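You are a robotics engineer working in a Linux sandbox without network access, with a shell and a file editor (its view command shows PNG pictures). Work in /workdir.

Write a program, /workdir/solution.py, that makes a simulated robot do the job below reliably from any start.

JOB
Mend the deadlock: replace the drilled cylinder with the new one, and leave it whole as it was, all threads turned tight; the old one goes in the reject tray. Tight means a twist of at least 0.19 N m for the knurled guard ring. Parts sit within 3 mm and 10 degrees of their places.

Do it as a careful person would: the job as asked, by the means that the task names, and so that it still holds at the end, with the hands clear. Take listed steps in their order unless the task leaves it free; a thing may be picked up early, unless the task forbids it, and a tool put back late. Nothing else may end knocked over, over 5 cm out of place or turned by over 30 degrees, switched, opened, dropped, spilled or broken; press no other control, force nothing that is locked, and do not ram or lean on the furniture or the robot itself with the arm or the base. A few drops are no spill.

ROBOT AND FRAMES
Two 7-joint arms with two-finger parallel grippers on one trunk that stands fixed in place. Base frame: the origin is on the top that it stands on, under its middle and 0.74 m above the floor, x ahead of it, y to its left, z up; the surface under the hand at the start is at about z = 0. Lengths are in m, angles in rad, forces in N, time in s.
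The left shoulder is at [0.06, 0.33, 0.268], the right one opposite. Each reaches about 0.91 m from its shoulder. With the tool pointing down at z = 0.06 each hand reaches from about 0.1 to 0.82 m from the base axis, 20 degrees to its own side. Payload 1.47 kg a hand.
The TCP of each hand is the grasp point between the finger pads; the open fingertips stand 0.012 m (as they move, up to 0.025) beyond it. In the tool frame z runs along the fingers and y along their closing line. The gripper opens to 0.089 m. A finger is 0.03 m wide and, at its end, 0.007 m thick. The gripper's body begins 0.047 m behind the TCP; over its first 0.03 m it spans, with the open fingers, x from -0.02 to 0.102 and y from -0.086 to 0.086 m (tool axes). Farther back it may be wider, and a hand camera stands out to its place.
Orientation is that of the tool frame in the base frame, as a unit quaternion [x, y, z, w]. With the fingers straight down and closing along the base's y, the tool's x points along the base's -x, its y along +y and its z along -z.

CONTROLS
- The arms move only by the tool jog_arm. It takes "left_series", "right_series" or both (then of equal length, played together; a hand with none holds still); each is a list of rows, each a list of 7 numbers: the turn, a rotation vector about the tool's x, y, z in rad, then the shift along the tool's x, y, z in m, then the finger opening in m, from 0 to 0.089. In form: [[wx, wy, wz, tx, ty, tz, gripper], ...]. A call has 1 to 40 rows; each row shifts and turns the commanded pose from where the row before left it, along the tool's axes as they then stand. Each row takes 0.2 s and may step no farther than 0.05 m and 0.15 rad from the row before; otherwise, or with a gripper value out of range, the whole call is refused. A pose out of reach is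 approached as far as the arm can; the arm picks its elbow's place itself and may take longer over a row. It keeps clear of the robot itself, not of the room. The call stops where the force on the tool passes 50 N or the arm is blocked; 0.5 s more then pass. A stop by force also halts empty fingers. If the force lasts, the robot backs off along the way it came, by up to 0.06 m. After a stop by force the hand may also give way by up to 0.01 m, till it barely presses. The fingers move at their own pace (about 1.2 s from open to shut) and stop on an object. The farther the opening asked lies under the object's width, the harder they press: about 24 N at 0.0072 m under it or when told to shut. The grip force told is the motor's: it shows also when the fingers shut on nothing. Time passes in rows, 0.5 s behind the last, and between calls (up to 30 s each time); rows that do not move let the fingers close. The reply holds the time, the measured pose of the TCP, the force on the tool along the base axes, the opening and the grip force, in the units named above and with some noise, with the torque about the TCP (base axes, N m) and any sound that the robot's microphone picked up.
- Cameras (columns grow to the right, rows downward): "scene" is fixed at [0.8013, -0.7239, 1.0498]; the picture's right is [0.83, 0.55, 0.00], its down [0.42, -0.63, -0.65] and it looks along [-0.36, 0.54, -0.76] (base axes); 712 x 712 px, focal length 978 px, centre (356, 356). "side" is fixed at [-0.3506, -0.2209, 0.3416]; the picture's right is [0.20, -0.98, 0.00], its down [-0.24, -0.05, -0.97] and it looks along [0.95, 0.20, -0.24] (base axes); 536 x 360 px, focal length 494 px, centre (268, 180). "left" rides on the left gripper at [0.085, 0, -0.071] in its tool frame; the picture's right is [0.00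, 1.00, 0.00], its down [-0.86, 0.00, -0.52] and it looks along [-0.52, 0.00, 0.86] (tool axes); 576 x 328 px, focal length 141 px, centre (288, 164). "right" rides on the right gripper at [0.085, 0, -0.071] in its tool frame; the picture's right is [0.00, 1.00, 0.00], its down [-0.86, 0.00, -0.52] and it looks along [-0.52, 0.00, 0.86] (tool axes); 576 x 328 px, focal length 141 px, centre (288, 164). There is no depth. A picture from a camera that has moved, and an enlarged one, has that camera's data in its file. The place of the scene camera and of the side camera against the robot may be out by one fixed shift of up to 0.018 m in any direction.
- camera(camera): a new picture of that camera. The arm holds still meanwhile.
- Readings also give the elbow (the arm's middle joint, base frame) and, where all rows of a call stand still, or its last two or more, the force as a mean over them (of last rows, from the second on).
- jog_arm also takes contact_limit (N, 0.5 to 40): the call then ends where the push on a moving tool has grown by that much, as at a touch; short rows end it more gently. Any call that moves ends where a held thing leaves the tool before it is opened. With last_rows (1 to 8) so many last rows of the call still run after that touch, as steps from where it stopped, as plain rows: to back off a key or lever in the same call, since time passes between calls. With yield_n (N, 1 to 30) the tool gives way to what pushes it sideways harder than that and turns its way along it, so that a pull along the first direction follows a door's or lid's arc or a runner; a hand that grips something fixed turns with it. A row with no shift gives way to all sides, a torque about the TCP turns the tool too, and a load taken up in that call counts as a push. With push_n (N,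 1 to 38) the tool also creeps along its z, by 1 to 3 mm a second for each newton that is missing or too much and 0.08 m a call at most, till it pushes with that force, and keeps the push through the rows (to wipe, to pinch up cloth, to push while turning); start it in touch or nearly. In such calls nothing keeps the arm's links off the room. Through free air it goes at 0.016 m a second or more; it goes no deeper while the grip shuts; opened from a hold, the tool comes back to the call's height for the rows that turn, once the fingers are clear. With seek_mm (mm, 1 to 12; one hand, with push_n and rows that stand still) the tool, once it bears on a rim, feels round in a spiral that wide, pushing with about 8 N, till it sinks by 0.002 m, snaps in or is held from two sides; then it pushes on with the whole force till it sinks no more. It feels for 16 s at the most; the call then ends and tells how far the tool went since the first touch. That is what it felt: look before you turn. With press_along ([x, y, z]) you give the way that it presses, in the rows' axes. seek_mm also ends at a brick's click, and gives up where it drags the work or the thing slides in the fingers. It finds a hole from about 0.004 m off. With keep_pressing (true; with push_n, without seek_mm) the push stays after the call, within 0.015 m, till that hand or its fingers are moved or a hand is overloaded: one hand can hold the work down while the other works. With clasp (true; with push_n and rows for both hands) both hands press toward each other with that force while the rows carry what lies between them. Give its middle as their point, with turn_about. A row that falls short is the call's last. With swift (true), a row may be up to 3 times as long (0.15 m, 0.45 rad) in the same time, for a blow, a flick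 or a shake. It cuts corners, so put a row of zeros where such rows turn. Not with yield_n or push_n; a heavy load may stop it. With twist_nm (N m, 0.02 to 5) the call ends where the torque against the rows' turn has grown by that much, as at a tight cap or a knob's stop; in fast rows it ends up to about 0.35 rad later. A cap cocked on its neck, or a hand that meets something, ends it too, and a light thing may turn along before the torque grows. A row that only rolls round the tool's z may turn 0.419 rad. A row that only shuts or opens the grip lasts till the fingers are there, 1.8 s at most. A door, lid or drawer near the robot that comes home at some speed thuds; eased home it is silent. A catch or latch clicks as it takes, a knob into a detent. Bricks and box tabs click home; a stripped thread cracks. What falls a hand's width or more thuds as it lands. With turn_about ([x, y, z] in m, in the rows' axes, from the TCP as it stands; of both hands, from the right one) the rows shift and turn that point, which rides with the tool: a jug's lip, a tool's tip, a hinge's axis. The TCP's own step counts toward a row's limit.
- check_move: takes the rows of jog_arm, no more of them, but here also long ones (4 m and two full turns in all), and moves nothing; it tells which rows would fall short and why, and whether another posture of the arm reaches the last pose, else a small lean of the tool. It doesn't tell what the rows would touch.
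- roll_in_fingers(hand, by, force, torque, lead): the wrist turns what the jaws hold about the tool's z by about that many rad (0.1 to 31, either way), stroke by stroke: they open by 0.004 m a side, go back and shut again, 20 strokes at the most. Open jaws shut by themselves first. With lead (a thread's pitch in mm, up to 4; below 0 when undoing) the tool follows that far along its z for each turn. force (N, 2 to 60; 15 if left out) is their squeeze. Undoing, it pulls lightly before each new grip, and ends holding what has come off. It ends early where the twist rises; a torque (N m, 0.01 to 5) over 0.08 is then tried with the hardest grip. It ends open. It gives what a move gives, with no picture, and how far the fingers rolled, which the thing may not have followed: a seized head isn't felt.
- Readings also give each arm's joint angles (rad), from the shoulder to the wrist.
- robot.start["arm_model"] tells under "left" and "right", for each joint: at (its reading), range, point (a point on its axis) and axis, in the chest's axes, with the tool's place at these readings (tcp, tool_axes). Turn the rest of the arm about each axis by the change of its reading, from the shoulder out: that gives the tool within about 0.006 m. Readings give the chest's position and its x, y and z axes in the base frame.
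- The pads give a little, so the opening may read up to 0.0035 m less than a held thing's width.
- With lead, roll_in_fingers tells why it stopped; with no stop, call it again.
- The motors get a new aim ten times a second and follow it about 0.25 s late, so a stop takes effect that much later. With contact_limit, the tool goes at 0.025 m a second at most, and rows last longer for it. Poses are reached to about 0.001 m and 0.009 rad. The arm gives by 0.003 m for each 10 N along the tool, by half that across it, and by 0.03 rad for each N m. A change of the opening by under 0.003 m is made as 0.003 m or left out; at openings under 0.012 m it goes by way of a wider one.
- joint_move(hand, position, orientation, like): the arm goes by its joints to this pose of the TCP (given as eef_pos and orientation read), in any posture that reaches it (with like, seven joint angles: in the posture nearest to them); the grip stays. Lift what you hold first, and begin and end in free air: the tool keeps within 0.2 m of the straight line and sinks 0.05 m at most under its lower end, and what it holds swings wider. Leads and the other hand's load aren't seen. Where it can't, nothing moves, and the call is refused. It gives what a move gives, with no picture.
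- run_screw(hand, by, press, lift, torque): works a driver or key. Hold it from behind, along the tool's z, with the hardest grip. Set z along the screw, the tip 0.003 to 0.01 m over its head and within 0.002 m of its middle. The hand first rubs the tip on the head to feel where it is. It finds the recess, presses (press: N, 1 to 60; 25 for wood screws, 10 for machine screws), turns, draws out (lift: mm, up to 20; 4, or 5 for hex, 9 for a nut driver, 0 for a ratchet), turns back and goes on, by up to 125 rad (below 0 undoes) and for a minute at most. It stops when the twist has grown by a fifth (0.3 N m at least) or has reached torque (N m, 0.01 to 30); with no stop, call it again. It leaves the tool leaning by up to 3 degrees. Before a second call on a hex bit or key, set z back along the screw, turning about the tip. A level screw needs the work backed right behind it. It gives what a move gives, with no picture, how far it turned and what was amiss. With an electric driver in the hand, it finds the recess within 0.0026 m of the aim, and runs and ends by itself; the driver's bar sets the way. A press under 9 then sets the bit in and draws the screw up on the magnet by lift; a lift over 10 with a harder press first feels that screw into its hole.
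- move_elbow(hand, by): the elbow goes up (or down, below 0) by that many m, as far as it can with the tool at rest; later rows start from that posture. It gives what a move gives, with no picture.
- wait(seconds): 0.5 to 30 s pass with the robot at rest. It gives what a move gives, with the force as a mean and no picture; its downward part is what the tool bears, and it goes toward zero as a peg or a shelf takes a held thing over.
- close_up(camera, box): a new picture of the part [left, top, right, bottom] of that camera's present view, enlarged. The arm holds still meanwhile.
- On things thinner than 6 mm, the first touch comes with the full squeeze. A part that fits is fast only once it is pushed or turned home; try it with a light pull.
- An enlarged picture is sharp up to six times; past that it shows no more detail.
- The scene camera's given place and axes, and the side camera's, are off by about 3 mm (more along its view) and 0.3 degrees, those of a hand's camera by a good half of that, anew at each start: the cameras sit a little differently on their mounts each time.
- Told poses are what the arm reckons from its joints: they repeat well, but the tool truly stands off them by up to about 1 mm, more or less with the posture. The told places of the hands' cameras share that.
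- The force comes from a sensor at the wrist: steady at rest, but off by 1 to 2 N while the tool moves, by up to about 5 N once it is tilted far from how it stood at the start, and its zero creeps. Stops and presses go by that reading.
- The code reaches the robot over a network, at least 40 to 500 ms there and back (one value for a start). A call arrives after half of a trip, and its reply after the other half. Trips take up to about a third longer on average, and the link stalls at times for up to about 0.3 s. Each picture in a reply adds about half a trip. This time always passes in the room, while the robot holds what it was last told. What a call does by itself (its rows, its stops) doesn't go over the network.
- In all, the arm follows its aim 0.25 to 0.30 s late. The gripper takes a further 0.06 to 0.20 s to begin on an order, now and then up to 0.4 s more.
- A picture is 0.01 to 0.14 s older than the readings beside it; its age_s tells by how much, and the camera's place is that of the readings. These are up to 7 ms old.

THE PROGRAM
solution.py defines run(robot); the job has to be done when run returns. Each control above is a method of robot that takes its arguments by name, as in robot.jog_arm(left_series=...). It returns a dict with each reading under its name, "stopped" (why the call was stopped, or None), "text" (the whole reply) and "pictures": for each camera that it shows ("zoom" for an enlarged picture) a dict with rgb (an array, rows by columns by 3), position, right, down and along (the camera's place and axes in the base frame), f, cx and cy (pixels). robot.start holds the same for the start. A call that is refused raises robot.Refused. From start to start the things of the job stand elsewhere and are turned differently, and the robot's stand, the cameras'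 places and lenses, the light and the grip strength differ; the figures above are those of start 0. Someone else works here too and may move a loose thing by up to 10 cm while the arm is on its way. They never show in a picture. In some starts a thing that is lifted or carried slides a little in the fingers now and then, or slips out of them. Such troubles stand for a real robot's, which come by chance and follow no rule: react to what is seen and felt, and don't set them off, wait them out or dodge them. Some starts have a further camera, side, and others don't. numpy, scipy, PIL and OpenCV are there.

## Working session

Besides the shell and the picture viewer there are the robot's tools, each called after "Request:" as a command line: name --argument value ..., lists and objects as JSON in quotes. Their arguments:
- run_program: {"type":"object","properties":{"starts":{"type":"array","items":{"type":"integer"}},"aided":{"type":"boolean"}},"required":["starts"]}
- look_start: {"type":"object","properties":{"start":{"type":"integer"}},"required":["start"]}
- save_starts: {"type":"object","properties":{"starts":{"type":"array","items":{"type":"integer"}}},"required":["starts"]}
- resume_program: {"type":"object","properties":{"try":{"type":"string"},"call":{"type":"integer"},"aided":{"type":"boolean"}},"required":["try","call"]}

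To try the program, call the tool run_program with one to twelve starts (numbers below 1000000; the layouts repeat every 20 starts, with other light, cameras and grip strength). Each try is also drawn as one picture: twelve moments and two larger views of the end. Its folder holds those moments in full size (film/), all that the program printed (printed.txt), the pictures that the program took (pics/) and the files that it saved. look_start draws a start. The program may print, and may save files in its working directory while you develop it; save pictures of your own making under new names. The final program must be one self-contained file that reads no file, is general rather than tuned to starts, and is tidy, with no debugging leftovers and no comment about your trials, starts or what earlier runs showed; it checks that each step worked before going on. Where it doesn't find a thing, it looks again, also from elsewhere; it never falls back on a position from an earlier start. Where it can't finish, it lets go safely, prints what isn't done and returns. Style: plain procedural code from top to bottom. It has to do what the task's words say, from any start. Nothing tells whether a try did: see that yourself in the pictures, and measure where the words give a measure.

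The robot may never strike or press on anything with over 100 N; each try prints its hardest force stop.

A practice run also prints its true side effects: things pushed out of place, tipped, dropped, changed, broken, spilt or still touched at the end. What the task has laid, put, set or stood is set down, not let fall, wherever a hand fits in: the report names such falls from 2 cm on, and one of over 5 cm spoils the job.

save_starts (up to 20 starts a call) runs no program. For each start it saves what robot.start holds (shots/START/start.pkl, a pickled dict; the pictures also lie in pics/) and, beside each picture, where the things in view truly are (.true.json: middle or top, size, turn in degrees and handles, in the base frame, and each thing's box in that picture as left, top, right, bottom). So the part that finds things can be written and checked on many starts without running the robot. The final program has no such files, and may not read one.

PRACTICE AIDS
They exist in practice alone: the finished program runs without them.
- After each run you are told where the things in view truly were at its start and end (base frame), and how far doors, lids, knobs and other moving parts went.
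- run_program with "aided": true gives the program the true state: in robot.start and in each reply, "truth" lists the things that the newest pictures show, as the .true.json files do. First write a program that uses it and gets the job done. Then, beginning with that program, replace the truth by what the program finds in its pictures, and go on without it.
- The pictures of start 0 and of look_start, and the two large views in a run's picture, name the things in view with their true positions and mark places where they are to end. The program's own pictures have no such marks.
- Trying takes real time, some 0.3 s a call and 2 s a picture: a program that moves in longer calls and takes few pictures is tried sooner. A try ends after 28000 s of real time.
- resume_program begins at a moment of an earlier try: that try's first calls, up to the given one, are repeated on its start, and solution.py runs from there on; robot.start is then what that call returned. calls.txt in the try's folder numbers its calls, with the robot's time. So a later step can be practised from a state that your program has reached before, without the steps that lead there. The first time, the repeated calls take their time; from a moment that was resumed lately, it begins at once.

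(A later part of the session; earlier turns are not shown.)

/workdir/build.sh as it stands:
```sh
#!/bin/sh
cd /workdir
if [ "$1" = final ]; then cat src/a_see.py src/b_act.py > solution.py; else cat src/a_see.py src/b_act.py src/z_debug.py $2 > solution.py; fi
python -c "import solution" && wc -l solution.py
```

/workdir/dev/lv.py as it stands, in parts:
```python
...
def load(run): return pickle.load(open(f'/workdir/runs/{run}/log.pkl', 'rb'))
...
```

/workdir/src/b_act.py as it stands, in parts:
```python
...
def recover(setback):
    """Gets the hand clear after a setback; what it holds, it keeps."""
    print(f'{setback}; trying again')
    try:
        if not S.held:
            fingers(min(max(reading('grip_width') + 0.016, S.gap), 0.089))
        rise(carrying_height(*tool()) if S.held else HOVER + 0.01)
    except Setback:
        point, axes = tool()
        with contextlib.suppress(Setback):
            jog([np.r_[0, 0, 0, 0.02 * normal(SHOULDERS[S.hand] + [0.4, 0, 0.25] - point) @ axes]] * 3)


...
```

```bash
cd /workdir; python3 - <<'E'
import re,numpy as np
for run in ('024','025'):
  for s in (57,52,42,48):
    L=open(f'runs/{run}_start{s}/log.txt').read().split('\n')
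    q=np.array([[float(x) for x in re.search(r'q \[([^\]]*)\]',l)[1].split(',')]+[float(l.split()[-1])] for l in L if l.startswith('Q')])
    a=np.sort(np.abs(q[:,2]))
    print(run,s,'max|q3|',a[-6:],'min el',q[:,7].min(),'moves',sum('move_elbow' in l for l in L),'fails',sum('FAIL' in l for l in L))
E
grep -E "^Q|move_elbow" runs/025_start48/log.txt | grep -v dip | cut -c1-150 | head -50
```

```text
024 57 max|q3| [0.698 0.705 1.035 1.044 1.108 1.121] min el 0.51 moves 0 fails 0
024 52 max|q3| [0.84  0.876 0.915 0.923 0.925 0.93 ] min el 0.4 moves 1 fails 0
024 42 max|q3| [0.766 0.775 0.901 0.948 1.204 1.227] min el 0.52 moves 0 fails 0
024 48 max|q3| [1.18  1.185 1.365 1.37  1.492 1.503] min el 0.46 moves 0 fails 0
025 57 max|q3| [0.731 0.757 0.782 0.857 0.911 0.922] min el 0.5 moves 22 fails 0
025 52 max|q3| [0.836 0.841 0.918 0.92  1.107 1.119] min el 0.47 moves 25 fails 0
025 42 max|q3| [0.826 0.834 0.85  0.874 0.901 0.915] min el 0.51 moves 22 fails 0
025 48 max|q3| [0.723 0.813 0.991 0.995 1.08  1.082] min el 0.53 moves 19 fails 0
   6.6   move_elbow {'hand': 'right', 'by': 0.15} [0.0599, -0.2639, 0.5581] None
  10.4   move_elbow {'hand': 'right', 'by': 0.15} [-0.0641, -0.2809, 0.5338] None
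  28.2   move_elbow {'hand': 'right', 'by': 0.15} [-0.0431, -0.4092, 0.5359] None
Q   50.3 bench head -0.19 r 0.43 z 0.12 w 2.20 l 0.00 q [-0.449, 0.028, 0.262, 2.361, -0.014, 0.754, -2.192] el 0.56
Q   56.2 lock  head 0.16 r 0.30 z 0.12 w 2.20 l 0.00 q [-0.243, -0.45, 0.429, 2.791, 0.265, 0.78, -2.395] el 0.55
  57.0   move_elbow {'hand': 'right', 'by': 0.15} [-0.0149, -0.2889, 0.553] None
Q   65.3 bench head -0.65 r 0.34 z 0.12 w -2.20 l -0.00 q [-1.709, -0.529, 1.08, 2.639, 0.625, 0.874, 1.723] el 0.53
  70.7   move_elbow {'hand': 'right', 'by': 0.15} [0.0751, -0.268, 0.5589] None
Q   72.9 lock  head 0.16 r 0.30 z 0.12 w -2.20 l -0.00 q [-0.609, -0.579, 0.813, 2.775, 0.55, 0.862, 1.778] el 0.53
  74.0   move_elbow {'hand': 'right', 'by': 0.15} [-0.0199, -0.267, 0.5481] None
Q   76.4 bench head 0.94 r 0.37 z 0.11 w -2.20 l 0.01 q [-0.047, -0.267, 0.991, 2.552, 0.319, 0.771, 1.957] el 0.56
  81.5   move_elbow {'hand': 'right', 'by': 0.15} [0.032, -0.3012, 0.5629] None
Q   83.7 lock  head 0.16 r 0.30 z 0.11 w -2.20 l -0.00 q [-0.159, -0.435, 0.333, 2.796, 0.209, 0.771, 2.035] el 0.56
Q   86.3 bench head -0.25 r 0.41 z 0.12 w -2.20 l 0.00 q [-0.454, -0.038, 0.204, 2.436, 0.003, 0.742, 2.201] el 0.56
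Q   93.3 lock  head 0.16 r 0.30 z 0.11 w -2.21 l 0.00 q [-0.157, -0.428, 0.34, 2.793, 0.197, 0.764, 2.058] el 0.56
Q   95.5 bench head -0.58 r 0.32 z 0.12 w -2.20 l 0.00 q [-0.637, -0.319, 0.056, 2.721, 0.023, 0.738, 2.187] el 0.56
Q  101.8 lock  head 0.16 r 0.30 z 0.12 w -2.20 l -0.00 q [-0.166, -0.436, 0.344, 2.791, 0.215, 0.775, 2.033] el 0.55
Q  104.2 bench head -0.65 r 0.34 z 0.11 w -2.20 l -0.00 q [-0.682, -0.264, 0.037, 2.674, 0.016, 0.73, 2.185] el 0.56
Q  116.4 lock  head 0.16 r 0.30 z 0.12 w 2.20 l 0.00 q [0.475, -0.435, -0.337, 2.793, -0.199, 0.775, -2.054] el 0.56
Q  119.8 tray  head 0.89 r 0.25 z 0.10 w 0.34 l -0.05 q [0.625, -0.543, 0.311, 2.911, 0.199, 0.81, -0.476] el 0.54
Q  123.2 lock  head 0.16 r 0.30 z 0.12 w 2.20 l 0.00 q [0.478, -0.433, -0.342, 2.793, -0.199, 0.771, -2.051] el 0.55
Q  125.5 bench head -0.32 r 0.49 z 0.12 w 2.20 l 0.01 q [0.236, 0.267, -0.576, 2.101, 0.201, 0.827, -2.344] el 0.54
 130.5   move_elbow {'hand': 'right', 'by': 0.15} [0.18, -0.3312, 0.54] None
Q  132.7 lock  head 0.16 r 0.30 z 0.12 w 2.20 l -0.00 q [0.482, -0.436, -0.344, 2.791, -0.208, 0.778, -2.042] el 0.55
Q  134.9 bench head -0.59 r 0.32 z 0.11 w 2.21 l 0.01 q [0.042, -0.38, -0.654, 2.707, -0.326, 0.773, -1.957] el 0.55
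 140.0   move_elbow {'hand': 'right', 'by': 0.15} [0.0012, -0.344, 0.5591] None
Q  142.8 lock  head 0.16 r 0.30 z 0.12 w 2.20 l 0.00 q [0.276, -0.412, -0.129, 2.793, -0.075, 0.761, -2.143] el 0.56
Q  147.1 tray  head 0.89 r 0.25 z 0.10 w -0.29 l -0.05 q [0.344, -0.607, 0.597, 2.896, 0.457, 0.871, -0.066] el 0.53
 148.1   move_elbow {'hand': 'right', 'by': 0.15} [-0.0599, -0.359, 0.5389] None
Q  153.0 lock  head 0.16 r 0.30 z 0.11 w 2.19 l -0.00 q [0.394, -0.422, -0.248, 2.794, -0.147, 0.766, -2.082] el 0.56
Q  155.2 bench head -0.26 r 0.49 z 0.12 w 2.20 l 0.01 q [0.183, 0.229, -0.464, 2.131, 0.147, 0.815, -2.311] el 0.54
 160.3   move_elbow {'hand': 'right', 'by': 0.15} [0.172, -0.334, 0.5439] None
Q  162.3 lock  head 0.16 r 0.30 z 0.12 w 2.20 l -0.00 q [0.368, -0.424, -0.22, 2.798, -0.133, 0.763, -2.094] el 0.56
Q  168.3 bench head -0.65 r 0.34 z 0.12 w -0.67 l -0.00 q [-0.534, -0.265, -0.117, 2.669, -0.045, 0.742, 0.705] el 0.56
Q  178.8 lock  head 0.16 r 0.30 z 0.12 w 2.20 l 0.00 q [0.394, -0.429, -0.258, 2.8, -0.147, 0.759, -2.091] el 0.56
Q  180.6 bench head -0.26 r 0.41 z 0.12 w 2.20 l -0.00 q [0.23, -0.035, -0.485, 2.433, -0.03, 0.742, -2.18] el 0.56
 185.7   move_elbow {'hand': 'right', 'by': 0.15} [0.1, -0.3461, 0.5629] None
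Q  187.5 lock  head 0.16 r 0.30 z 0.12 w 2.20 l -0.00 q [0.38, -0.429, -0.234, 2.8, -0.145, 0.764, -2.091] el 0.56
Q  189.3 bench head -0.26 r 0.41 z 0.11 w 2.20 l 0.01 q [0.211, -0.028, -0.473, 2.428, -0.009, 0.745, -2.197] el 0.56
 194.2   move_elbow {'hand': 'right', 'by': 0.15} [0.099, -0.3461, 0.563] None
Q  196.0 lock  head 0.16 r 0.30 z 0.11 w 2.20 l -0.00 q [0.422, -0.429, -0.279, 2.801, -0.169, 0.759, -2.07] el 0.56
Q  203.7 bench head -0.27 r 0.49 z 0.11 w -2.20 l 0.00 q [0.021, 0.216, -0.297, 2.133, 0.091, 0.806, 2.135] el 0.54
Q  209.7 lock  head 0.16 r 0.30 z 0.12 w -2.20 l -0.00 q [0.234, -0.422, -0.084, 2.798, -0.044, 0.763, 2.229] el 0.56
Q  214.7 tray  head 0.88 r 0.25 z 0.10 w 0.02 l -0.05 q [1.093, -0.527, -0.237, 2.901, -0.157, 0.815, 0.101] el 0.55
Q  219.7 lock  head 0.16 r 0.30 z 0.11 w -2.20 l -0.00 q [0.204, -0.414, -0.049, 2.8, -0.024, 0.759, 2.22] el 0.56
Q  221.7 bench head -0.28 r 0.46 z 0.12 w -2.20 l 0.00 q [-0.037, 0.14, -0.25, 2.222, 0.052, 0.789, 2.159] el 0.55
Q  228.1 lock  head 0.16 r 0.30 z 0.12 w -2.20 l -0.00 q [0.232, -0.415, -0.082, 2.794, -0.042, 0.764, 2.232] el 0.56
Q  229.9 bench head -0.23 r 0.46 z 0.12 w -2.20 l -0.00 q [0.03, 0.117, -0.26, 2.257, 0.044, 0.771, 2.164] el 0.55
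Q  235.9 lock  head 0.16 r 0.30 z 0.11 w -2.21 l 0.01 q [0.213, -0.41, -0.051, 2.796, -0.042, 0.754, 2.244] el 0.56
Q  239.1 bench head -0.48 r 0.33 z 0.11 w -0.40 l -0.01 q [0.155, -0.339, -0.658, 2.674, -0.29, 0.768, 0.62] el 0.56
```

```bash
cd /workdir; ls runs | sed 's/_start.*//' | sort | uniq -c | tr '\n' ' '; python3 - <<'E'
import pickle,glob,re,numpy as np
for d in sorted(glob.glob('runs/01[2-6]_start*')+glob.glob('runs/020_start*')):
    try: L=pickle.load(open(d+'/log.pkl','rb')); T=open(d+'/log.txt').read()
    except Exception as e: continue
    m=re.findall(r'([\d.]+) SCREW_DOWN',T)
    if not m or 'mended' not in T: continue
    t=float(m[-1])
    R=[(e['t'],e['truth'].get('knurled guard ring')) for e in L if e['truth'].get('knurled guard ring')]
    if not R: continue
    a=R[0][1]; b=[r for tt,r in R if tt<=t+0.1][-1]; c=R[-1][1]
    w=lambda x:(x+180)%360-180
    print(d[5:],'placed dyaw %5.0f z %.3f | end dyaw %5.0f z %s top %s | turned(mod360) %4.0f'%(w(b['yaw']-a['yaw']),b['centre'][2],w(c['yaw']-a['yaw']),c['centre'][2],c['foot_top_z'],(b['yaw']-c['yaw'])%360), re.findall(r'bore ([\d.]+)',T))
E
```

```text
      1 002       1 003       1 004       1 005       2 006       1 007       4 008       4 010      12 011      12 012       3 013      12 014      12 015      12 016      12 017       1 018      12 019       2 020       1 021       1 022       1 023       4 024       4 025 015_start20 placed dyaw    -3 z 0.063 | end dyaw    -1 z 0.059 top [0.044, 0.073] | turned(mod360)  358 ['0.33']
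015_start21 placed dyaw     7 z 0.063 | end dyaw    11 z 0.059 top [0.044, 0.073] | turned(mod360)  356 ['0.35']
015_start24 placed dyaw     2 z 0.063 | end dyaw     5 z 0.059 top [0.044, 0.073] | turned(mod360)  357 ['0.35']
015_start25 placed dyaw    -5 z 0.063 | end dyaw    -3 z 0.059 top [0.044, 0.073] | turned(mod360)  358 ['0.35']
015_start27 placed dyaw     0 z 0.063 | end dyaw     4 z 0.059 top [0.044, 0.073] | turned(mod360)  356 ['0.34']
015_start30 placed dyaw   -56 z 0.063 | end dyaw   -47 z 0.059 top [0.044, 0.073] | turned(mod360)  351 ['0.34']
015_start32 placed dyaw     0 z 0.063 | end dyaw     0 z 0.059 top [0.044, 0.073] | turned(mod360)    0 ['0.36']
015_start33 placed dyaw     7 z 0.063 | end dyaw     7 z 0.059 top [0.044, 0.073] | turned(mod360)    0 ['0.55']
015_start34 placed dyaw    -3 z 0.063 | end dyaw    -4 z 0.059 top [0.044, 0.073] | turned(mod360)    1 ['0.51']
015_start38 placed dyaw     1 z 0.063 | end dyaw     1 z 0.059 top [0.044, 0.073] | turned(mod360)    0 ['0.37']
016_start22 placed dyaw     4 z 0.063 | end dyaw     3 z 0.059 top [0.044, 0.073] | turned(mod360)    1 ['0.64']
016_start23 placed dyaw     5 z 0.063 | end dyaw     9 z 0.059 top [0.044, 0.073] | turned(mod360)  356 ['0.36']
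016_start26 placed dyaw    -3 z 0.063 | end dyaw     1 z 0.059 top [0.044, 0.073] | turned(mod360)  356 ['0.35']
016_start28 placed dyaw    29 z 0.063 | end dyaw    33 z 0.059 top [0.044, 0.073] | turned(mod360)  356 ['0.35']
016_start29 placed dyaw   178 z 0.063 | end dyaw   178 z 0.059 top [0.044, 0.073] | turned(mod360)    0 ['0.33']
016_start31 placed dyaw  -174 z 0.063 | end dyaw  -170 z 0.059 top [0.044, 0.073] | turned(mod360)  356 ['0.34']
016_start34 placed dyaw   118 z 0.063 | end dyaw   116 z 0.059 top [0.044, 0.073] | turned(mod360)    2 ['0.46']
016_start35 placed dyaw    -4 z 0.063 | end dyaw    -4 z 0.059 top [0.044, 0.073] | turned(mod360)    0 ['0.38']
016_start37 placed dyaw     5 z 0.063 | end dyaw     6 z 0.059 top [0.044, 0.073] | turned(mod360)  359 ['0.34']
016_start38 placed dyaw     4 z 0.063 | end dyaw     2 z 0.059 top [0.044, 0.073] | turned(mod360)    2 ['0.45']
016_start39 placed dyaw    -5 z 0.063 | end dyaw    -6 z 0.059 top [0.044, 0.073] | turned(mod360)    1 ['0.70']
020_start52 placed dyaw    -4 z 0.063 | end dyaw    -1 z 0.059 top [0.044, 0.073] | turned(mod360)  357 ['0.49']
020_start57 placed dyaw     8 z 0.063 | end dyaw     7 z 0.059 top [0.044, 0.073] | turned(mod360)    1 ['0.67']
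```

```bash
cd /workdir; sed -i 's/_SALT *= *2/_SALT = 3/' dev/x_slip.py; cat dev/x_slip.py; ./build.sh dev dev/x_slip.py
```

```text
# ================= scenario: the real job, with the fingers opened at random moments of a carry
_jog = jog; _rng = None; _n = [0]
def jog(rows, **options):
    global _rng
    if _rng is None: _rng = np.random.default_rng(int(abs(S.robot.start['left_eef_pos'][0] * 1e4 + S.robot.start['right_eef_pos'][1] * 3e4)) + _SALT)
    if S.held and not options and len(rows) > 5 and _n[0] < _MOST and _rng.random() < _RATE[S.held.name] and sys._getframe(2).f_code.co_name == 'travel' and S.held in PARTS:
        part = S.held; k = int(_rng.integers(1, len(rows) - 1)); _n[0] += 1
        full = [[float(x) for x in r] + [S.gap if i < k else 2 * part.radius + 0.012] for i, r in enumerate(rows[:k + 3])][:40]
        S.reply = S.robot.jog_arm(**{S.hand + '_series': full})
        if not gripping(part):
            let_go_of(part); _say('DROP', part.name, _mm(local(S.lock, S.where[part.name])))
            raise Setback(f'the {part.name} was let slip')
        return None
    return _jog(rows, **options)
_bring = bring
def bring(part, goal):
    t0 = S.reply['time_s']; _bring(part, goal); _say('READY', part.name, goal, 'after %.0f s' % (S.reply['time_s'] - t0))
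_SALT = 3; _MOST = 6; _RATE = {'guard ring': .35, 'collar': .35, 'drilled cylinder': .6, 'new cylinder': .5}
1281 solution.py
```

Request:
run_program --starts '[20,22,25,28,29,31,32,33,35,37,38,39]' --aided true

```text
start 20: the program ran to its end; ended at 366 s after 184 calls; force stops 0; side effects: none; picture: runs/026_start20/film.png
truly, at the start (base frame, m): new cylinder middle [0.477, -0.18, 0.02], turned -101.0 degrees; knurled guard ring middle [0.45, -0.05, 0.059], turned 0.0 degrees; drilled cylinder middle [0.45, -0.052, 0.05], turned 0.0 degrees; door scrap top [0.25, -0.055, 0.004], turned 0.0 degrees; leaflet middle [0.536, 0.221, 0.133], turned -20.0 degrees; reject tray middle [0.25, -0.055, 0.015], turned 0.0 degrees
truly, at the end (base frame, m): new cylinder middle [0.45, -0.051, 0.05], turned -3.0 degrees; knurled guard ring middle [0.45, -0.05, 0.059], turned 0.0 degrees; drilled cylinder middle [0.251, -0.057, 0.024], turned 19.0 degrees; door scrap top [0.25, -0.055, 0.004], turned 0.0 degrees; leaflet middle [0.536, 0.221, 0.133], turned -20.0 degrees; reject tray middle [0.25, -0.055, 0.015], turned 0.0 degrees
the deadlock is mended

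start 22: the program ran to its end; ended at 405 s after 210 calls; force stops 0; side effects: none; picture: runs/026_start22/film.png
truly, at the start (base frame, m): new cylinder middle [0.36, -0.333, 0.02], turned -19.0 degrees; knurled guard ring middle [0.283, -0.212, 0.059], turned -45.0 degrees; drilled cylinder middle [0.282, -0.213, 0.05], turned -45.0 degrees; door scrap top [0.138, -0.074, 0.004], turned -45.0 degrees; leaflet middle [0.453, -0.082, 0.133], turned -48.0 degrees; reject tray middle [0.138, -0.074, 0.015], turned -45.0 degrees
truly, at the end (base frame, m): new cylinder middle [0.282, -0.213, 0.05], turned -46.0 degrees; knurled guard ring middle [0.283, -0.212, 0.059], turned -43.0 degrees; drilled cylinder middle [0.141, -0.085, 0.024], turned -1.0 degrees; door scrap top [0.138, -0.074, 0.004], turned -45.0 degrees; leaflet middle [0.453, -0.082, 0.133], turned -48.0 degrees; reject tray middle [0.138, -0.074, 0.015], turned -45.0 degrees
the deadlock is mended

start 25: the program ran to its end; ended at 781 s after 358 calls; force stops 0; side effects: none; picture: runs/026_start25/film.png
truly, at the start (base frame, m): new cylinder middle [0.37, -0.402, 0.02], turned 172.0 degrees; knurled guard ring middle [0.283, -0.283, 0.059], turned -45.0 degrees; drilled cylinder middle [0.282, -0.284, 0.05], turned -45.0 degrees; door scrap top [0.138, -0.145, 0.004], turned -45.0 degrees; leaflet middle [0.378, -0.073, 0.133], turned -36.0 degrees; reject tray middle [0.138, -0.145, 0.015], turned -45.0 degrees
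truly, at the end (base frame, m): new cylinder middle [0.282, -0.283, 0.05], turned -46.0 degrees; knurled guard ring middle [0.283, -0.283, 0.059], turned -47.0 degrees; drilled cylinder middle [0.143, -0.128, 0.024], turned 11.0 degrees; door scrap top [0.138, -0.145, 0.004], turned -45.0 degrees; leaflet middle [0.378, -0.073, 0.133], turned -36.0 degrees; reject tray middle [0.138, -0.145, 0.015], turned -45.0 degrees
the deadlock is mended

start 28: the program ran to its end; ended at 454 s after 225 calls; force stops 0; side effects: none; picture: runs/026_start28/film.png
truly, at the start (base frame, m): new cylinder middle [0.432, -0.526, 0.02], turned -61.0 degrees; knurled guard ring middle [0.354, -0.283, 0.059], turned -45.0 degrees; drilled cylinder middle [0.353, -0.284, 0.05], turned -45.0 degrees; door scrap top [0.209, -0.145, 0.004], turned -45.0 degrees; leaflet middle [0.568, -0.174, 0.133], turned -62.0 degrees; reject tray middle [0.209, -0.145, 0.015], turned -45.0 degrees
truly, at the end (base frame, m): new cylinder middle [0.353, -0.284, 0.05], turned -47.0 degrees; knurled guard ring middle [0.354, -0.283, 0.059], turned 165.0 degrees; drilled cylinder middle [0.211, -0.148, 0.024], turned -4.0 degrees; door scrap top [0.209, -0.145, 0.004], turned -45.0 degrees; leaflet middle [0.568, -0.174, 0.133], turned -62.0 degrees; reject tray middle [0.209, -0.145, 0.015], turned -45.0 degrees
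the deadlock is mended

start 29: the program ran to its end; ended at 915 s after 430 calls; force stops 0; side effects: none; picture: runs/026_start29/film.png
truly, at the start (base frame, m): new cylinder middle [0.566, -0.344, 0.02], turned 28.0 degrees; knurled guard ring middle [0.354, -0.283, 0.059], turned -45.0 degrees; drilled cylinder middle [0.353, -0.284, 0.05], turned -45.0 degrees; door scrap top [0.209, -0.145, 0.004], turned -45.0 degrees; leaflet middle [0.641, -0.139, 0.133], turned -50.0 degrees; reject tray middle [0.209, -0.145, 0.015], turned -45.0 degrees
truly, at the end (base frame, m): new cylinder middle [0.353, -0.284, 0.05], turned -46.0 degrees; knurled guard ring middle [0.354, -0.283, 0.059], turned -42.0 degrees; drilled cylinder middle [0.195, -0.173, 0.018], turned 76.0 degrees; door scrap top [0.203, -0.139, 0.004], turned -42.0 degrees; reject tray middle [0.203, -0.139, 0.015], turned -42.0 degrees; leaflet middle [0.642, -0.137, 0.133], turned -50.0 degrees
the deadlock is mended

start 31: the program ran to its end; ended at 328 s after 175 calls; force stops 0; side effects: none; picture: runs/026_start31/film.png
truly, at the start (base frame, m): new cylinder middle [0.162, -0.041, 0.02], turned 106.0 degrees; knurled guard ring middle [0.25, 0.15, 0.059], turned -90.0 degrees; drilled cylinder middle [0.249, 0.15, 0.05], turned -90.0 degrees; door scrap top [0.245, 0.35, 0.004], turned -90.0 degrees; leaflet middle [0.476, 0.24, 0.133], turned -92.0 degrees; reject tray middle [0.245, 0.35, 0.015], turned -90.0 degrees
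truly, at the end (base frame, m): new cylinder middle [0.249, 0.149, 0.05], turned -91.0 degrees; hardened steel collar middle [0.25, 0.149, 0.061], turned -87.0 degrees; knurled guard ring middle [0.25, 0.15, 0.059], turned -80.0 degrees; drilled cylinder middle [0.255, 0.345, 0.024], turned -136.0 degrees; door scrap top [0.245, 0.35, 0.004], turned -90.0 degrees; leaflet middle [0.476, 0.24, 0.133], turned -92.0 degrees; reject tray middle [0.245, 0.35, 0.015], turned -90.0 degrees
the deadlock is mended

start 32: the program ran to its end; ended at 661 s after 317 calls; force stops 0; side effects: none; picture: runs/026_start32/film.png
truly, at the start (base frame, m): new cylinder middle [0.12, 0.077, 0.02], turned 102.0 degrees; knurled guard ring middle [0.25, 0.25, 0.059], turned -90.0 degrees; drilled cylinder middle [0.248, 0.25, 0.05], turned -90.0 degrees; door scrap top [0.245, 0.45, 0.004], turned -90.0 degrees; leaflet middle [0.5, 0.298, 0.133], turned -70.0 degrees; reject tray middle [0.245, 0.45, 0.015], turned -90.0 degrees
truly, at the end (base frame, m): new cylinder middle [0.248, 0.251, 0.05], turned -89.0 degrees; knurled guard ring middle [0.25, 0.25, 0.059], turned 158.0 degrees; drilled cylinder middle [0.251, 0.447, 0.018], turned -147.0 degrees; door scrap top [0.245, 0.45, 0.004], turned -90.0 degrees; leaflet middle [0.5, 0.298, 0.133], turned -70.0 degrees; reject tray middle [0.245, 0.45, 0.015], turned -90.0 degrees
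the deadlock is mended

start 33: the program ran to its end; ended at 662 s after 300 calls; force stops 0; side effects: none; picture: runs/026_start33/film.png
truly, at the start (base frame, m): new cylinder middle [0.181, -0.037, 0.02], turned -95.0 degrees; knurled guard ring middle [0.25, 0.15, 0.059], turned -90.0 degrees; drilled cylinder middle [0.249, 0.15, 0.05], turned -90.0 degrees; door scrap top [0.245, 0.35, 0.004], turned -90.0 degrees; leaflet middle [0.478, 0.072, 0.133], turned -76.0 degrees; reject tray middle [0.245, 0.35, 0.015], turned -90.0 degrees; door chain box middle [0.705, 0.71, 0.035], turned -97.0 degrees
truly, at the end (base frame, m): new cylinder middle [0.249, 0.15, 0.05], turned -90.0 degrees; knurled guard ring middle [0.25, 0.15, 0.059], turned -107.0 degrees; drilled cylinder middle [0.259, 0.353, 0.018], turned 160.0 degrees; door scrap top [0.244, 0.35, 0.004], turned -90.0 degrees; leaflet middle [0.478, 0.072, 0.133], turned -76.0 degrees; reject tray middle [0.244, 0.35, 0.015], turned -90.0 degrees
the deadlock is mended

start 35: the program ran to its end; ended at 554 s after 289 calls; force stops 0; side effects: none; picture: runs/026_start35/film.png
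truly, at the start (base frame, m): new cylinder middle [0.192, 0.018, 0.02], turned 52.0 degrees; knurled guard ring middle [0.25, 0.15, 0.059], turned -90.0 degrees; drilled cylinder middle [0.248, 0.15, 0.05], turned -90.0 degrees; door scrap top [0.245, 0.35, 0.004], turned -90.0 degrees; leaflet middle [0.55, 0.099, 0.133], turned -103.0 degrees; reject tray middle [0.245, 0.35, 0.015], turned -90.0 degrees; door chain box middle [0.705, 0.71, 0.035], turned -97.0 degrees
truly, at the end (base frame, m): new cylinder middle [0.249, 0.15, 0.05], turned -91.0 degrees; knurled guard ring middle [0.25, 0.15, 0.059], turned -125.0 degrees; drilled cylinder middle [0.256, 0.347, 0.024], turned -18.0 degrees; door scrap top [0.246, 0.35, 0.004], turned -90.0 degrees; reject tray middle [0.246, 0.35, 0.015], turned -90.0 degrees; leaflet middle [0.55, 0.099, 0.133], turned -103.0 degrees
the deadlock is mended

start 37: the program ran to its end; ended at 515 s after 250 calls; force stops 0; side effects: none; picture: runs/026_start37/film.png
truly, at the start (base frame, m): new cylinder middle [0.194, -0.009, 0.02], turned 96.0 degrees; knurled guard ring middle [0.25, 0.15, 0.059], turned -90.0 degrees; drilled cylinder middle [0.249, 0.15, 0.05], turned -90.0 degrees; door scrap top [0.245, 0.35, 0.004], turned -90.0 degrees; reject tray middle [0.245, 0.35, 0.015], turned -90.0 degrees; leaflet middle [0.548, 0.266, 0.133], turned -108.0 degrees
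truly, at the end (base frame, m): new cylinder middle [0.248, 0.15, 0.05], turned -90.0 degrees; hardened steel collar middle [0.25, 0.15, 0.061], turned -89.0 degrees; knurled guard ring middle [0.25, 0.15, 0.059], turned -68.0 degrees; drilled cylinder middle [0.254, 0.347, 0.024], turned -151.0 degrees; door scrap top [0.245, 0.35, 0.004], turned -90.0 degrees; reject tray middle [0.245, 0.35, 0.015], turned -90.0 degrees; leaflet middle [0.549, 0.266, 0.133], turned -108.0 degrees
the deadlock is mended

start 38: the program ran to its end; ended at 616 s after 305 calls; force stops 0; side effects: none; picture: runs/026_start38/film.png
truly, at the start (base frame, m): new cylinder middle [0.243, 0.04, 0.02], turned 85.0 degrees; knurled guard ring middle [0.25, 0.25, 0.059], turned -90.0 degrees; drilled cylinder middle [0.248, 0.25, 0.05], turned -90.0 degrees; door scrap top [0.245, 0.45, 0.004], turned -90.0 degrees; leaflet middle [0.492, 0.183, 0.133], turned -73.0 degrees; reject tray middle [0.245, 0.45, 0.015], turned -90.0 degrees
truly, at the end (base frame, m): new cylinder middle [0.249, 0.25, 0.05], turned -90.0 degrees; knurled guard ring middle [0.25, 0.25, 0.059], turned -93.0 degrees; drilled cylinder middle [0.246, 0.446, 0.024], turned -35.0 degrees; door scrap top [0.245, 0.45, 0.004], turned -90.0 degrees; leaflet middle [0.492, 0.183, 0.133], turned -73.0 degrees; reject tray middle [0.245, 0.45, 0.015], turned -90.0 degrees
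the deadlock is mended

start 39: the program ran to its end; ended at 449 s after 231 calls; force stops 0; side effects: none; picture: runs/026_start39/film.png
truly, at the start (base frame, m): new cylinder middle [0.123, 0.144, 0.02], turned 39.0 degrees; knurled guard ring middle [0.25, 0.15, 0.059], turned -90.0 degrees; drilled cylinder middle [0.248, 0.15, 0.05], turned -90.0 degrees; door scrap top [0.245, 0.35, 0.004], turned -90.0 degrees; leaflet middle [0.531, 0.284, 0.133], turned -86.0 degrees; reject tray middle [0.245, 0.35, 0.015], turned -90.0 degrees; door chain box middle [0.705, 0.71, 0.035], turned -97.0 degrees
truly, at the end (base frame, m): new cylinder middle [0.249, 0.15, 0.05], turned -92.0 degrees; hardened steel collar middle [0.25, 0.15, 0.061], turned -87.0 degrees; knurled guard ring middle [0.25, 0.15, 0.059], turned -166.0 degrees; drilled cylinder middle [0.268, 0.346, 0.02], turned -86.0 degrees; door scrap top [0.245, 0.35, 0.004], turned -90.0 degrees; reject tray middle [0.245, 0.35, 0.015], turned -90.0 degrees; leaflet middle [0.531, 0.284, 0.133], turned -86.0 degrees
the deadlock is mended
```

```bash
cd /workdir; for d in runs/026_start*; do python3 - $d <<'E'
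import re,sys,collections,numpy as np
d=sys.argv[1]; T=open(d+'/log.txt').read()
q=np.array([[float(x) for x in m[0].split(',')]+[float(m[1].split()[2])] for m in re.findall(r'q \[([^\]]*)\] el \[([^\]]*)\]',T)])
c=collections.Counter(l.strip() for l in T.split('\n') if ('trying again' in l or 'did not go' in l) and 'let slip' not in l)
print(d[5:],'drops',T.count('DROP'),'elb',T.count('move_elbow'),'max q3 %.2f min el %.0f'%(np.abs(q[:,2]).max(),q[:,7].min()),re.findall(r'bore ([\d.]+)',T),dict(c))
E
done | sed 's/; trying again//g' | cut -c1-330
```

```text
026_start20 drops 0 elb 18 max q3 0.70 min el 503 ['0.34'] {'the guard ring slipped out of the fingers': 1}
026_start22 drops 2 elb 8 max q3 0.94 min el 516 ['0.36'] {}
026_start25 drops 4 elb 19 max q3 1.92 min el 437 ['0.34'] {}
026_start28 drops 2 elb 6 max q3 0.59 min el 480 ['0.35'] {'the guard ring slipped out of the fingers': 1}
026_start29 drops 6 elb 26 max q3 0.63 min el 455 ['0.33'] {'the new cylinder slipped out of the fingers': 1, 'the fingers met something on their way to the new cylinder': 1, 'something lay under the new cylinder': 1, 'the collar slipped out of the fingers': 1}
026_start31 drops 0 elb 11 max q3 0.72 min el 484 ['0.45'] {}
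026_start32 drops 6 elb 17 max q3 1.00 min el 439 ['0.34'] {'the guard ring did not go on': 1}
026_start33 drops 4 elb 28 max q3 1.09 min el 472 ['0.46'] {'the guard ring did not go on': 1}
026_start35 drops 6 elb 21 max q3 0.88 min el 490 ['0.36'] {'something lay under the collar': 1}
026_start37 drops 1 elb 15 max q3 1.18 min el 457 ['0.73'] {'the fingers did not find the new cylinder': 1}
026_start38 drops 5 elb 12 max q3 0.89 min el 465 ['0.34'] {}
026_start39 drops 2 elb 13 max q3 1.00 min el 496 ['0.35'] {}
```

```bash
cd /workdir; python3 - <<'E'
import re
L=open('runs/026_start25/log.txt').read().split('\n')
idx=[i for i,l in enumerate(L) if (m:=re.search(r' q \[([^\]]*)\]',l)) and abs(float(m[1].split(',')[2]))>1.25]
print(idx)
show=sorted({j for i in idx for j in range(i-8,i+10)})
for j in show: print(j,L[j][:215])
E
```

```text
[212, 213]
204  440.5 LOOK_AROUND [ 407.4 -432.8   17.8] 0.04
205  446.9   move_elbow {'hand': 'right', 'by': 0.15} [0.0078, -0.3739, 0.5581] None
206  449.7   move_elbow {'hand': 'right', 'by': 0.15} [0.046, -0.366, 0.5629] None
207  457.9   fit study new cylinder s=0.45 [ 407.9 -433.    17.5] dir 17.3 tilt 87.2 ERR [-1.1 -0.   3.5] yaw -71.0 tilt 90 n=982 2.0s
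208  457.9    colour new cylinder 0.42 True
209  457.9   fit keyway_turn keyway s=0.29 [ 387.9 -438.8   16.5] dir 4.6 tilt 90.0 ERR [-21.1  -5.8   2.5] yaw -71.0 tilt 90 n=79 0.0s
210  457.9 PICK new cylinder lock
211  457.9    plan_grip [ 395.1 -437.    30.5] wrist 0.61 lean 0.80 cost 3
212  471.3  jog r 18 {'contact_limit': 6} [ 395.3 -437.4   30.6] F [0.1, -0.1, 0.8] Tz 0.01 w 0.0476 0.1 q [1.065, -0.895, -1.918, 3.004, 0.094, -0.433, -1.491] el [ -12.9 -564.1  437.1] 
213  472.9  jog r 1  [ 395.3 -437.    30.5] F [-0.2, 0.6, 0.9] Tz -0.02 w 0.0291 27.4 q [1.066, -0.894, -1.918, 3.004, 0.094, -0.435, -1.491] el [ -13.  -563.9  438. ] 
214  474.7 INSERT new cylinder
215  474.7 SET_DOWN new cylinder bench
216  474.7    plan_release [ 417.3 -429.7   37.9] wrist 0.58 lean -0.60
217  477.6   move_elbow {'hand': 'right', 'by': 0.15} [0.0002, -0.3411, 0.559] None
218  481.0 DROP new cylinder [194.9 -18.1  20. ]
219 the new cylinder was let slip; trying again
220  482.4  jog r 1  [ 417.7 -430.   105.9] F [-0.1, -0.1, -0.5] Tz -0.01 w 0.0563 0.1 q [-0.387, 0.29, 0.281, 2.065, -0.311, 1.374, -0.257] el [ 188. -367.  534.] 
221  483.4  jog r 1  [ 417.5 -429.   124.6] F [0.0, -0.2, -0.3] Tz -0.02 w 0.0568 0.1 q [-0.387, 0.255, 0.283, 2.053, -0.298, 1.417, -0.272] el [ 178.9 -363.   539.1] 
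222  483.4    plan_grip [ 407.7 -433.2   50. ] wrist 0.60 lean 0.00 cost 0
```

```bash
cd /workdir; ./build.sh final; diff /tmp/final_a.py solution.py; cp solution.py /tmp/final_b.py; awk 'length>120' solution.py | wc -l; grep -n -i -E "open\(|pickle|truth|json|debug" solution.py; python3 -m pyflakes solution.py 2>/dev/null
```

```text
1191 solution.py
494c494,495
<     A load rides just over what is under it, and the hand rises where it would touch the leaflet.
---
>     The elbow is put back on top first, before the upper arm can roll over. A load rides just over what is
>     under it, and the hand rises where it would touch the leaflet.
496c497
<     if reading('elbow')[2] < 0.4:
---
>     if abs(reading('joint angles')[2]) > 0.4:
0
```

Request:
run_program --starts '[60,62,64,66,68,70,72,74,76,77,78,79]'

```text
start 60: the program ran to its end; ended at 352 s after 177 calls; force stops 0; side effects: none; picture: runs/027_start60/film.png
truly, at the start (base frame, m): new cylinder middle [0.477, -0.18, 0.02], turned -101.0 degrees; knurled guard ring middle [0.45, -0.05, 0.059], turned 0.0 degrees; drilled cylinder middle [0.45, -0.052, 0.05], turned 0.0 degrees; door scrap top [0.25, -0.055, 0.004], turned 0.0 degrees; leaflet middle [0.536, 0.221, 0.133], turned -20.0 degrees; reject tray middle [0.25, -0.055, 0.015], turned 0.0 degrees
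truly, at the end (base frame, m): new cylinder middle [0.45, -0.052, 0.05], turned -1.0 degrees; knurled guard ring middle [0.45, -0.05, 0.059], turned 1.0 degrees; drilled cylinder middle [0.255, -0.057, 0.024], turned 19.0 degrees; door scrap top [0.25, -0.055, 0.004], turned 0.0 degrees; leaflet middle [0.536, 0.221, 0.133], turned -20.0 degrees; reject tray middle [0.25, -0.055, 0.015], turned 0.0 degrees
the guard ring is home and bore 0.35 N m
the deadlock is mended

start 62: the program ran to its end; ended at 388 s after 172 calls; force stops 0; side effects: none; picture: runs/027_start62/film.png
truly, at the start (base frame, m): new cylinder middle [0.36, -0.333, 0.02], turned -19.0 degrees; knurled guard ring middle [0.283, -0.212, 0.059], turned -45.0 degrees; drilled cylinder middle [0.282, -0.213, 0.05], turned -45.0 degrees; door scrap top [0.138, -0.074, 0.004], turned -45.0 degrees; leaflet middle [0.453, -0.082, 0.133], turned -48.0 degrees; reject tray middle [0.138, -0.074, 0.015], turned -45.0 degrees
truly, at the end (base frame, m): new cylinder middle [0.282, -0.213, 0.05], turned -46.0 degrees; knurled guard ring middle [0.283, -0.212, 0.059], turned -126.0 degrees; drilled cylinder middle [0.139, -0.085, 0.024], turned -1.0 degrees; door scrap top [0.138, -0.074, 0.004], turned -45.0 degrees; leaflet middle [0.453, -0.082, 0.133], turned -48.0 degrees; reject tray middle [0.138, -0.074, 0.015], turned -45.0 degrees
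the guard ring is home and bore 0.34 N m
the deadlock is mended

start 64: the program ran to its end; ended at 316 s after 167 calls; force stops 0; side effects: none; picture: runs/027_start64/film.png
truly, at the start (base frame, m): new cylinder middle [0.258, -0.422, 0.02], turned -148.0 degrees; knurled guard ring middle [0.354, -0.283, 0.059], turned -45.0 degrees; drilled cylinder middle [0.353, -0.284, 0.05], turned -45.0 degrees; door scrap top [0.209, -0.145, 0.004], turned -45.0 degrees; leaflet middle [0.626, -0.194, 0.133], turned -47.0 degrees; reject tray middle [0.209, -0.145, 0.015], turned -45.0 degrees
truly, at the end (base frame, m): new cylinder middle [0.353, -0.283, 0.05], turned -46.0 degrees; knurled guard ring middle [0.354, -0.283, 0.059], turned -46.0 degrees; drilled cylinder middle [0.212, -0.147, 0.024], turned -4.0 degrees; door scrap top [0.209, -0.144, 0.004], turned -45.0 degrees; leaflet middle [0.626, -0.194, 0.133], turned -47.0 degrees; reject tray middle [0.209, -0.144, 0.015], turned -45.0 degrees
the guard ring is home and bore 0.35 N m
the deadlock is mended

start 66: the program ran to its end; ended at 527 s after 241 calls; force stops 0; side effects: none; picture: runs/027_start66/film.png
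truly, at the start (base frame, m): new cylinder middle [0.51, -0.386, 0.02], turned -8.0 degrees; knurled guard ring middle [0.354, -0.283, 0.059], turned -45.0 degrees; drilled cylinder middle [0.353, -0.284, 0.05], turned -45.0 degrees; door scrap top [0.209, -0.145, 0.004], turned -45.0 degrees; leaflet middle [0.504, -0.025, 0.133], turned -46.0 degrees; reject tray middle [0.209, -0.145, 0.015], turned -45.0 degrees
truly, at the end (base frame, m): new cylinder middle [0.353, -0.283, 0.05], turned -45.0 degrees; knurled guard ring middle [0.354, -0.283, 0.059], turned -163.0 degrees; drilled cylinder middle [0.21, -0.148, 0.024], turned -3.0 degrees; door scrap top [0.209, -0.145, 0.004], turned -45.0 degrees; leaflet middle [0.504, -0.025, 0.133], turned -46.0 degrees; reject tray middle [0.209, -0.145, 0.015], turned -45.0 degrees
the guard ring slipped out of the fingers; trying again
the guard ring did not go on
the guard ring is home and bore 0.35 N m
the deadlock is mended

start 68: the program ran to its end; ended at 438 s after 213 calls; force stops 0; side effects: none; picture: runs/027_start68/film.png
truly, at the start (base frame, m): new cylinder middle [0.432, -0.526, 0.02], turned -61.0 degrees; knurled guard ring middle [0.354, -0.283, 0.059], turned -45.0 degrees; drilled cylinder middle [0.352, -0.284, 0.05], turned -45.0 degrees; door scrap top [0.209, -0.145, 0.004], turned -45.0 degrees; leaflet middle [0.568, -0.174, 0.133], turned -62.0 degrees; reject tray middle [0.209, -0.145, 0.015], turned -45.0 degrees
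truly, at the end (base frame, m): new cylinder middle [0.353, -0.284, 0.05], turned -47.0 degrees; knurled guard ring middle [0.354, -0.283, 0.059], turned 25.0 degrees; drilled cylinder middle [0.212, -0.147, 0.024], turned -3.0 degrees; door scrap top [0.209, -0.145, 0.004], turned -45.0 degrees; leaflet middle [0.568, -0.174, 0.133], turned -62.0 degrees; reject tray middle [0.209, -0.145, 0.015], turned -45.0 degrees
the guard ring slipped out of the fingers; trying again
the guard ring is home and bore 0.34 N m
the deadlock is mended

start 70: the program ran to its end; ended at 345 s after 187 calls; force stops 0; side effects: none; picture: runs/027_start70/film.png
truly, at the start (base frame, m): new cylinder middle [0.17, 0.066, 0.02], turned 87.0 degrees; knurled guard ring middle [0.25, 0.2, 0.059], turned -90.0 degrees; drilled cylinder middle [0.249, 0.2, 0.05], turned -90.0 degrees; door scrap top [0.245, 0.4, 0.004], turned -90.0 degrees; leaflet middle [0.539, 0.217, 0.133], turned -82.0 degrees; reject tray middle [0.245, 0.4, 0.015], turned -90.0 degrees
truly, at the end (base frame, m): new cylinder middle [0.249, 0.2, 0.05], turned -92.0 degrees; hardened steel collar middle [0.25, 0.2, 0.061], turned -92.0 degrees; knurled guard ring middle [0.25, 0.2, 0.059], turned 156.0 degrees; drilled cylinder middle [0.255, 0.394, 0.024], turned -38.0 degrees; door scrap top [0.246, 0.4, 0.004], turned -90.0 degrees; reject tray middle [0.246, 0.4, 0.015], turned -90.0 degrees; leaflet middle [0.539, 0.217, 0.133], turned -82.0 degrees
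the guard ring is home and bore 0.34 N m
the deadlock is mended

start 72: the program ran to its end; ended at 331 s after 173 calls; force stops 0; side effects: none; picture: runs/027_start72/film.png
truly, at the start (base frame, m): new cylinder middle [0.12, 0.077, 0.02], turned 102.0 degrees; knurled guard ring middle [0.25, 0.25, 0.059], turned -90.0 degrees; drilled cylinder middle [0.249, 0.25, 0.05], turned -90.0 degrees; door scrap top [0.245, 0.45, 0.004], turned -90.0 degrees; leaflet middle [0.5, 0.298, 0.133], turned -70.0 degrees; reject tray middle [0.245, 0.45, 0.015], turned -90.0 degrees
truly, at the end (base frame, m): new cylinder middle [0.248, 0.249, 0.05], turned -92.0 degrees; hardened steel collar middle [0.25, 0.249, 0.061], turned -90.0 degrees; knurled guard ring middle [0.25, 0.25, 0.059], turned -89.0 degrees; drilled cylinder middle [0.245, 0.447, 0.024], turned -40.0 degrees; door scrap top [0.245, 0.45, 0.004], turned -90.0 degrees; leaflet middle [0.5, 0.298, 0.133], turned -70.0 degrees; reject tray middle [0.245, 0.45, 0.015], turned -90.0 degrees
the guard ring is home and bore 0.34 N m
the deadlock is mended

start 74: the program ran to its end; ended at 343 s after 179 calls; force stops 0; side effects: none; picture: runs/027_start74/film.png
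truly, at the start (base frame, m): new cylinder middle [0.225, -0.046, 0.02], turned -5.0 degrees; knurled guard ring middle [0.2, 0.15, 0.059], turned -90.0 degrees; drilled cylinder middle [0.198, 0.15, 0.05], turned -90.0 degrees; door scrap top [0.195, 0.35, 0.004], turned -90.0 degrees; door viewer box middle [0.655, -0.4, 0.04], turned -83.0 degrees; leaflet middle [0.506, 0.253, 0.133], turned -72.0 degrees; reject tray middle [0.195, 0.35, 0.015], turned -90.0 degrees
truly, at the end (base frame, m): new cylinder middle [0.199, 0.15, 0.05], turned -92.0 degrees; knurled guard ring middle [0.2, 0.15, 0.059], turned -179.0 degrees; drilled cylinder middle [0.206, 0.349, 0.024], turned -162.0 degrees; door scrap top [0.195, 0.35, 0.004], turned -90.0 degrees; door viewer box middle [0.655, -0.4, 0.04], turned -83.0 degrees; reject tray middle [0.195, 0.35, 0.015], turned -90.0 degrees; leaflet middle [0.506, 0.253, 0.133], turned -72.0 degrees
the guard ring is home and bore 0.46 N m
the deadlock is mended

start 76: the program ran to its end; ended at 326 s after 171 calls; force stops 0; side effects: none; picture: runs/027_start76/film.png
truly, at the start (base frame, m): new cylinder middle [0.42, -0.271, 0.02], turned 21.0 degrees; knurled guard ring middle [0.283, -0.212, 0.059], turned -45.0 degrees; drilled cylinder middle [0.282, -0.213, 0.05], turned -45.0 degrees; door scrap top [0.138, -0.074, 0.004], turned -45.0 degrees; leaflet middle [0.503, -0.062, 0.133], turned -33.0 degrees; reject tray middle [0.138, -0.074, 0.015], turned -45.0 degrees
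truly, at the end (base frame, m): new cylinder middle [0.282, -0.213, 0.05], turned -46.0 degrees; knurled guard ring middle [0.283, -0.212, 0.059], turned -40.0 degrees; drilled cylinder middle [0.14, -0.087, 0.024], turned -1.0 degrees; door scrap top [0.138, -0.074, 0.004], turned -45.0 degrees; reject tray middle [0.138, -0.074, 0.015], turned -45.0 degrees; leaflet middle [0.503, -0.062, 0.133], turned -33.0 degrees
the guard ring is home and bore 0.63 N m
the deadlock is mended

start 77: the program ran to its end; ended at 369 s after 190 calls; force stops 0; side effects: none; picture: runs/027_start77/film.png
truly, at the start (base frame, m): new cylinder middle [0.194, -0.009, 0.02], turned 96.0 degrees; knurled guard ring middle [0.25, 0.15, 0.059], turned -90.0 degrees; drilled cylinder middle [0.249, 0.15, 0.05], turned -90.0 degrees; door scrap top [0.245, 0.35, 0.004], turned -90.0 degrees; leaflet middle [0.548, 0.266, 0.133], turned -108.0 degrees; reject tray middle [0.245, 0.35, 0.015], turned -90.0 degrees
truly, at the end (base frame, m): new cylinder middle [0.248, 0.149, 0.05], turned -91.0 degrees; hardened steel collar middle [0.25, 0.149, 0.061], turned -80.0 degrees; knurled guard ring middle [0.25, 0.15, 0.059], turned -78.0 degrees; drilled cylinder middle [0.255, 0.35, 0.024], turned -140.0 degrees; door scrap top [0.246, 0.35, 0.004], turned -90.0 degrees; reject tray middle [0.246, 0.35, 0.015], turned -90.0 degrees; leaflet middle [0.548, 0.266, 0.133], turned -108.0 degrees
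the collar slipped out of the fingers; trying again
the guard ring is home and bore 0.43 N m
the deadlock is mended

start 78: the program ran to its end; ended at 319 s after 160 calls; force stops 0; side effects: none; picture: runs/027_start78/film.png
truly, at the start (base frame, m): new cylinder middle [0.243, 0.04, 0.02], turned 85.0 degrees; knurled guard ring middle [0.25, 0.25, 0.059], turned -90.0 degrees; drilled cylinder middle [0.249, 0.25, 0.05], turned -90.0 degrees; door scrap top [0.245, 0.45, 0.004], turned -90.0 degrees; leaflet middle [0.492, 0.183, 0.133], turned -73.0 degrees; reject tray middle [0.245, 0.45, 0.015], turned -90.0 degrees
truly, at the end (base frame, m): new cylinder middle [0.249, 0.25, 0.05], turned -90.0 degrees; knurled guard ring middle [0.25, 0.25, 0.059], turned -87.0 degrees; drilled cylinder middle [0.247, 0.446, 0.024], turned -34.0 degrees; door scrap top [0.245, 0.45, 0.004], turned -90.0 degrees; leaflet middle [0.492, 0.183, 0.133], turned -73.0 degrees; reject tray middle [0.245, 0.45, 0.015], turned -90.0 degrees
the guard ring is home and bore 0.36 N m
the deadlock is mended

start 79: the program ran to its end; ended at 456 s after 263 calls; force stops 0; side effects: none; picture: runs/027_start79/film.png
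truly, at the start (base frame, m): new cylinder middle [0.123, 0.144, 0.02], turned 39.0 degrees; knurled guard ring middle [0.25, 0.15, 0.059], turned -90.0 degrees; drilled cylinder middle [0.249, 0.15, 0.05], turned -90.0 degrees; door scrap top [0.245, 0.35, 0.004], turned -90.0 degrees; leaflet middle [0.531, 0.284, 0.133], turned -86.0 degrees; reject tray middle [0.245, 0.35, 0.015], turned -90.0 degrees; door chain box middle [0.705, 0.71, 0.035], turned -97.0 degrees
truly, at the end (base frame, m): new cylinder middle [0.248, 0.15, 0.05], turned -90.0 degrees; hardened steel collar middle [0.25, 0.15, 0.061], turned -91.0 degrees; knurled guard ring middle [0.25, 0.15, 0.059], turned -82.0 degrees; drilled cylinder middle [0.254, 0.347, 0.024], turned -142.0 degrees; door scrap top [0.245, 0.35, 0.004], turned -90.0 degrees; reject tray middle [0.245, 0.35, 0.015], turned -90.0 degrees; leaflet middle [0.531, 0.284, 0.133], turned -86.0 degrees
the fingers did not find the collar; trying again
the guard ring is home and bore 0.67 N m
the deadlock is mended
```

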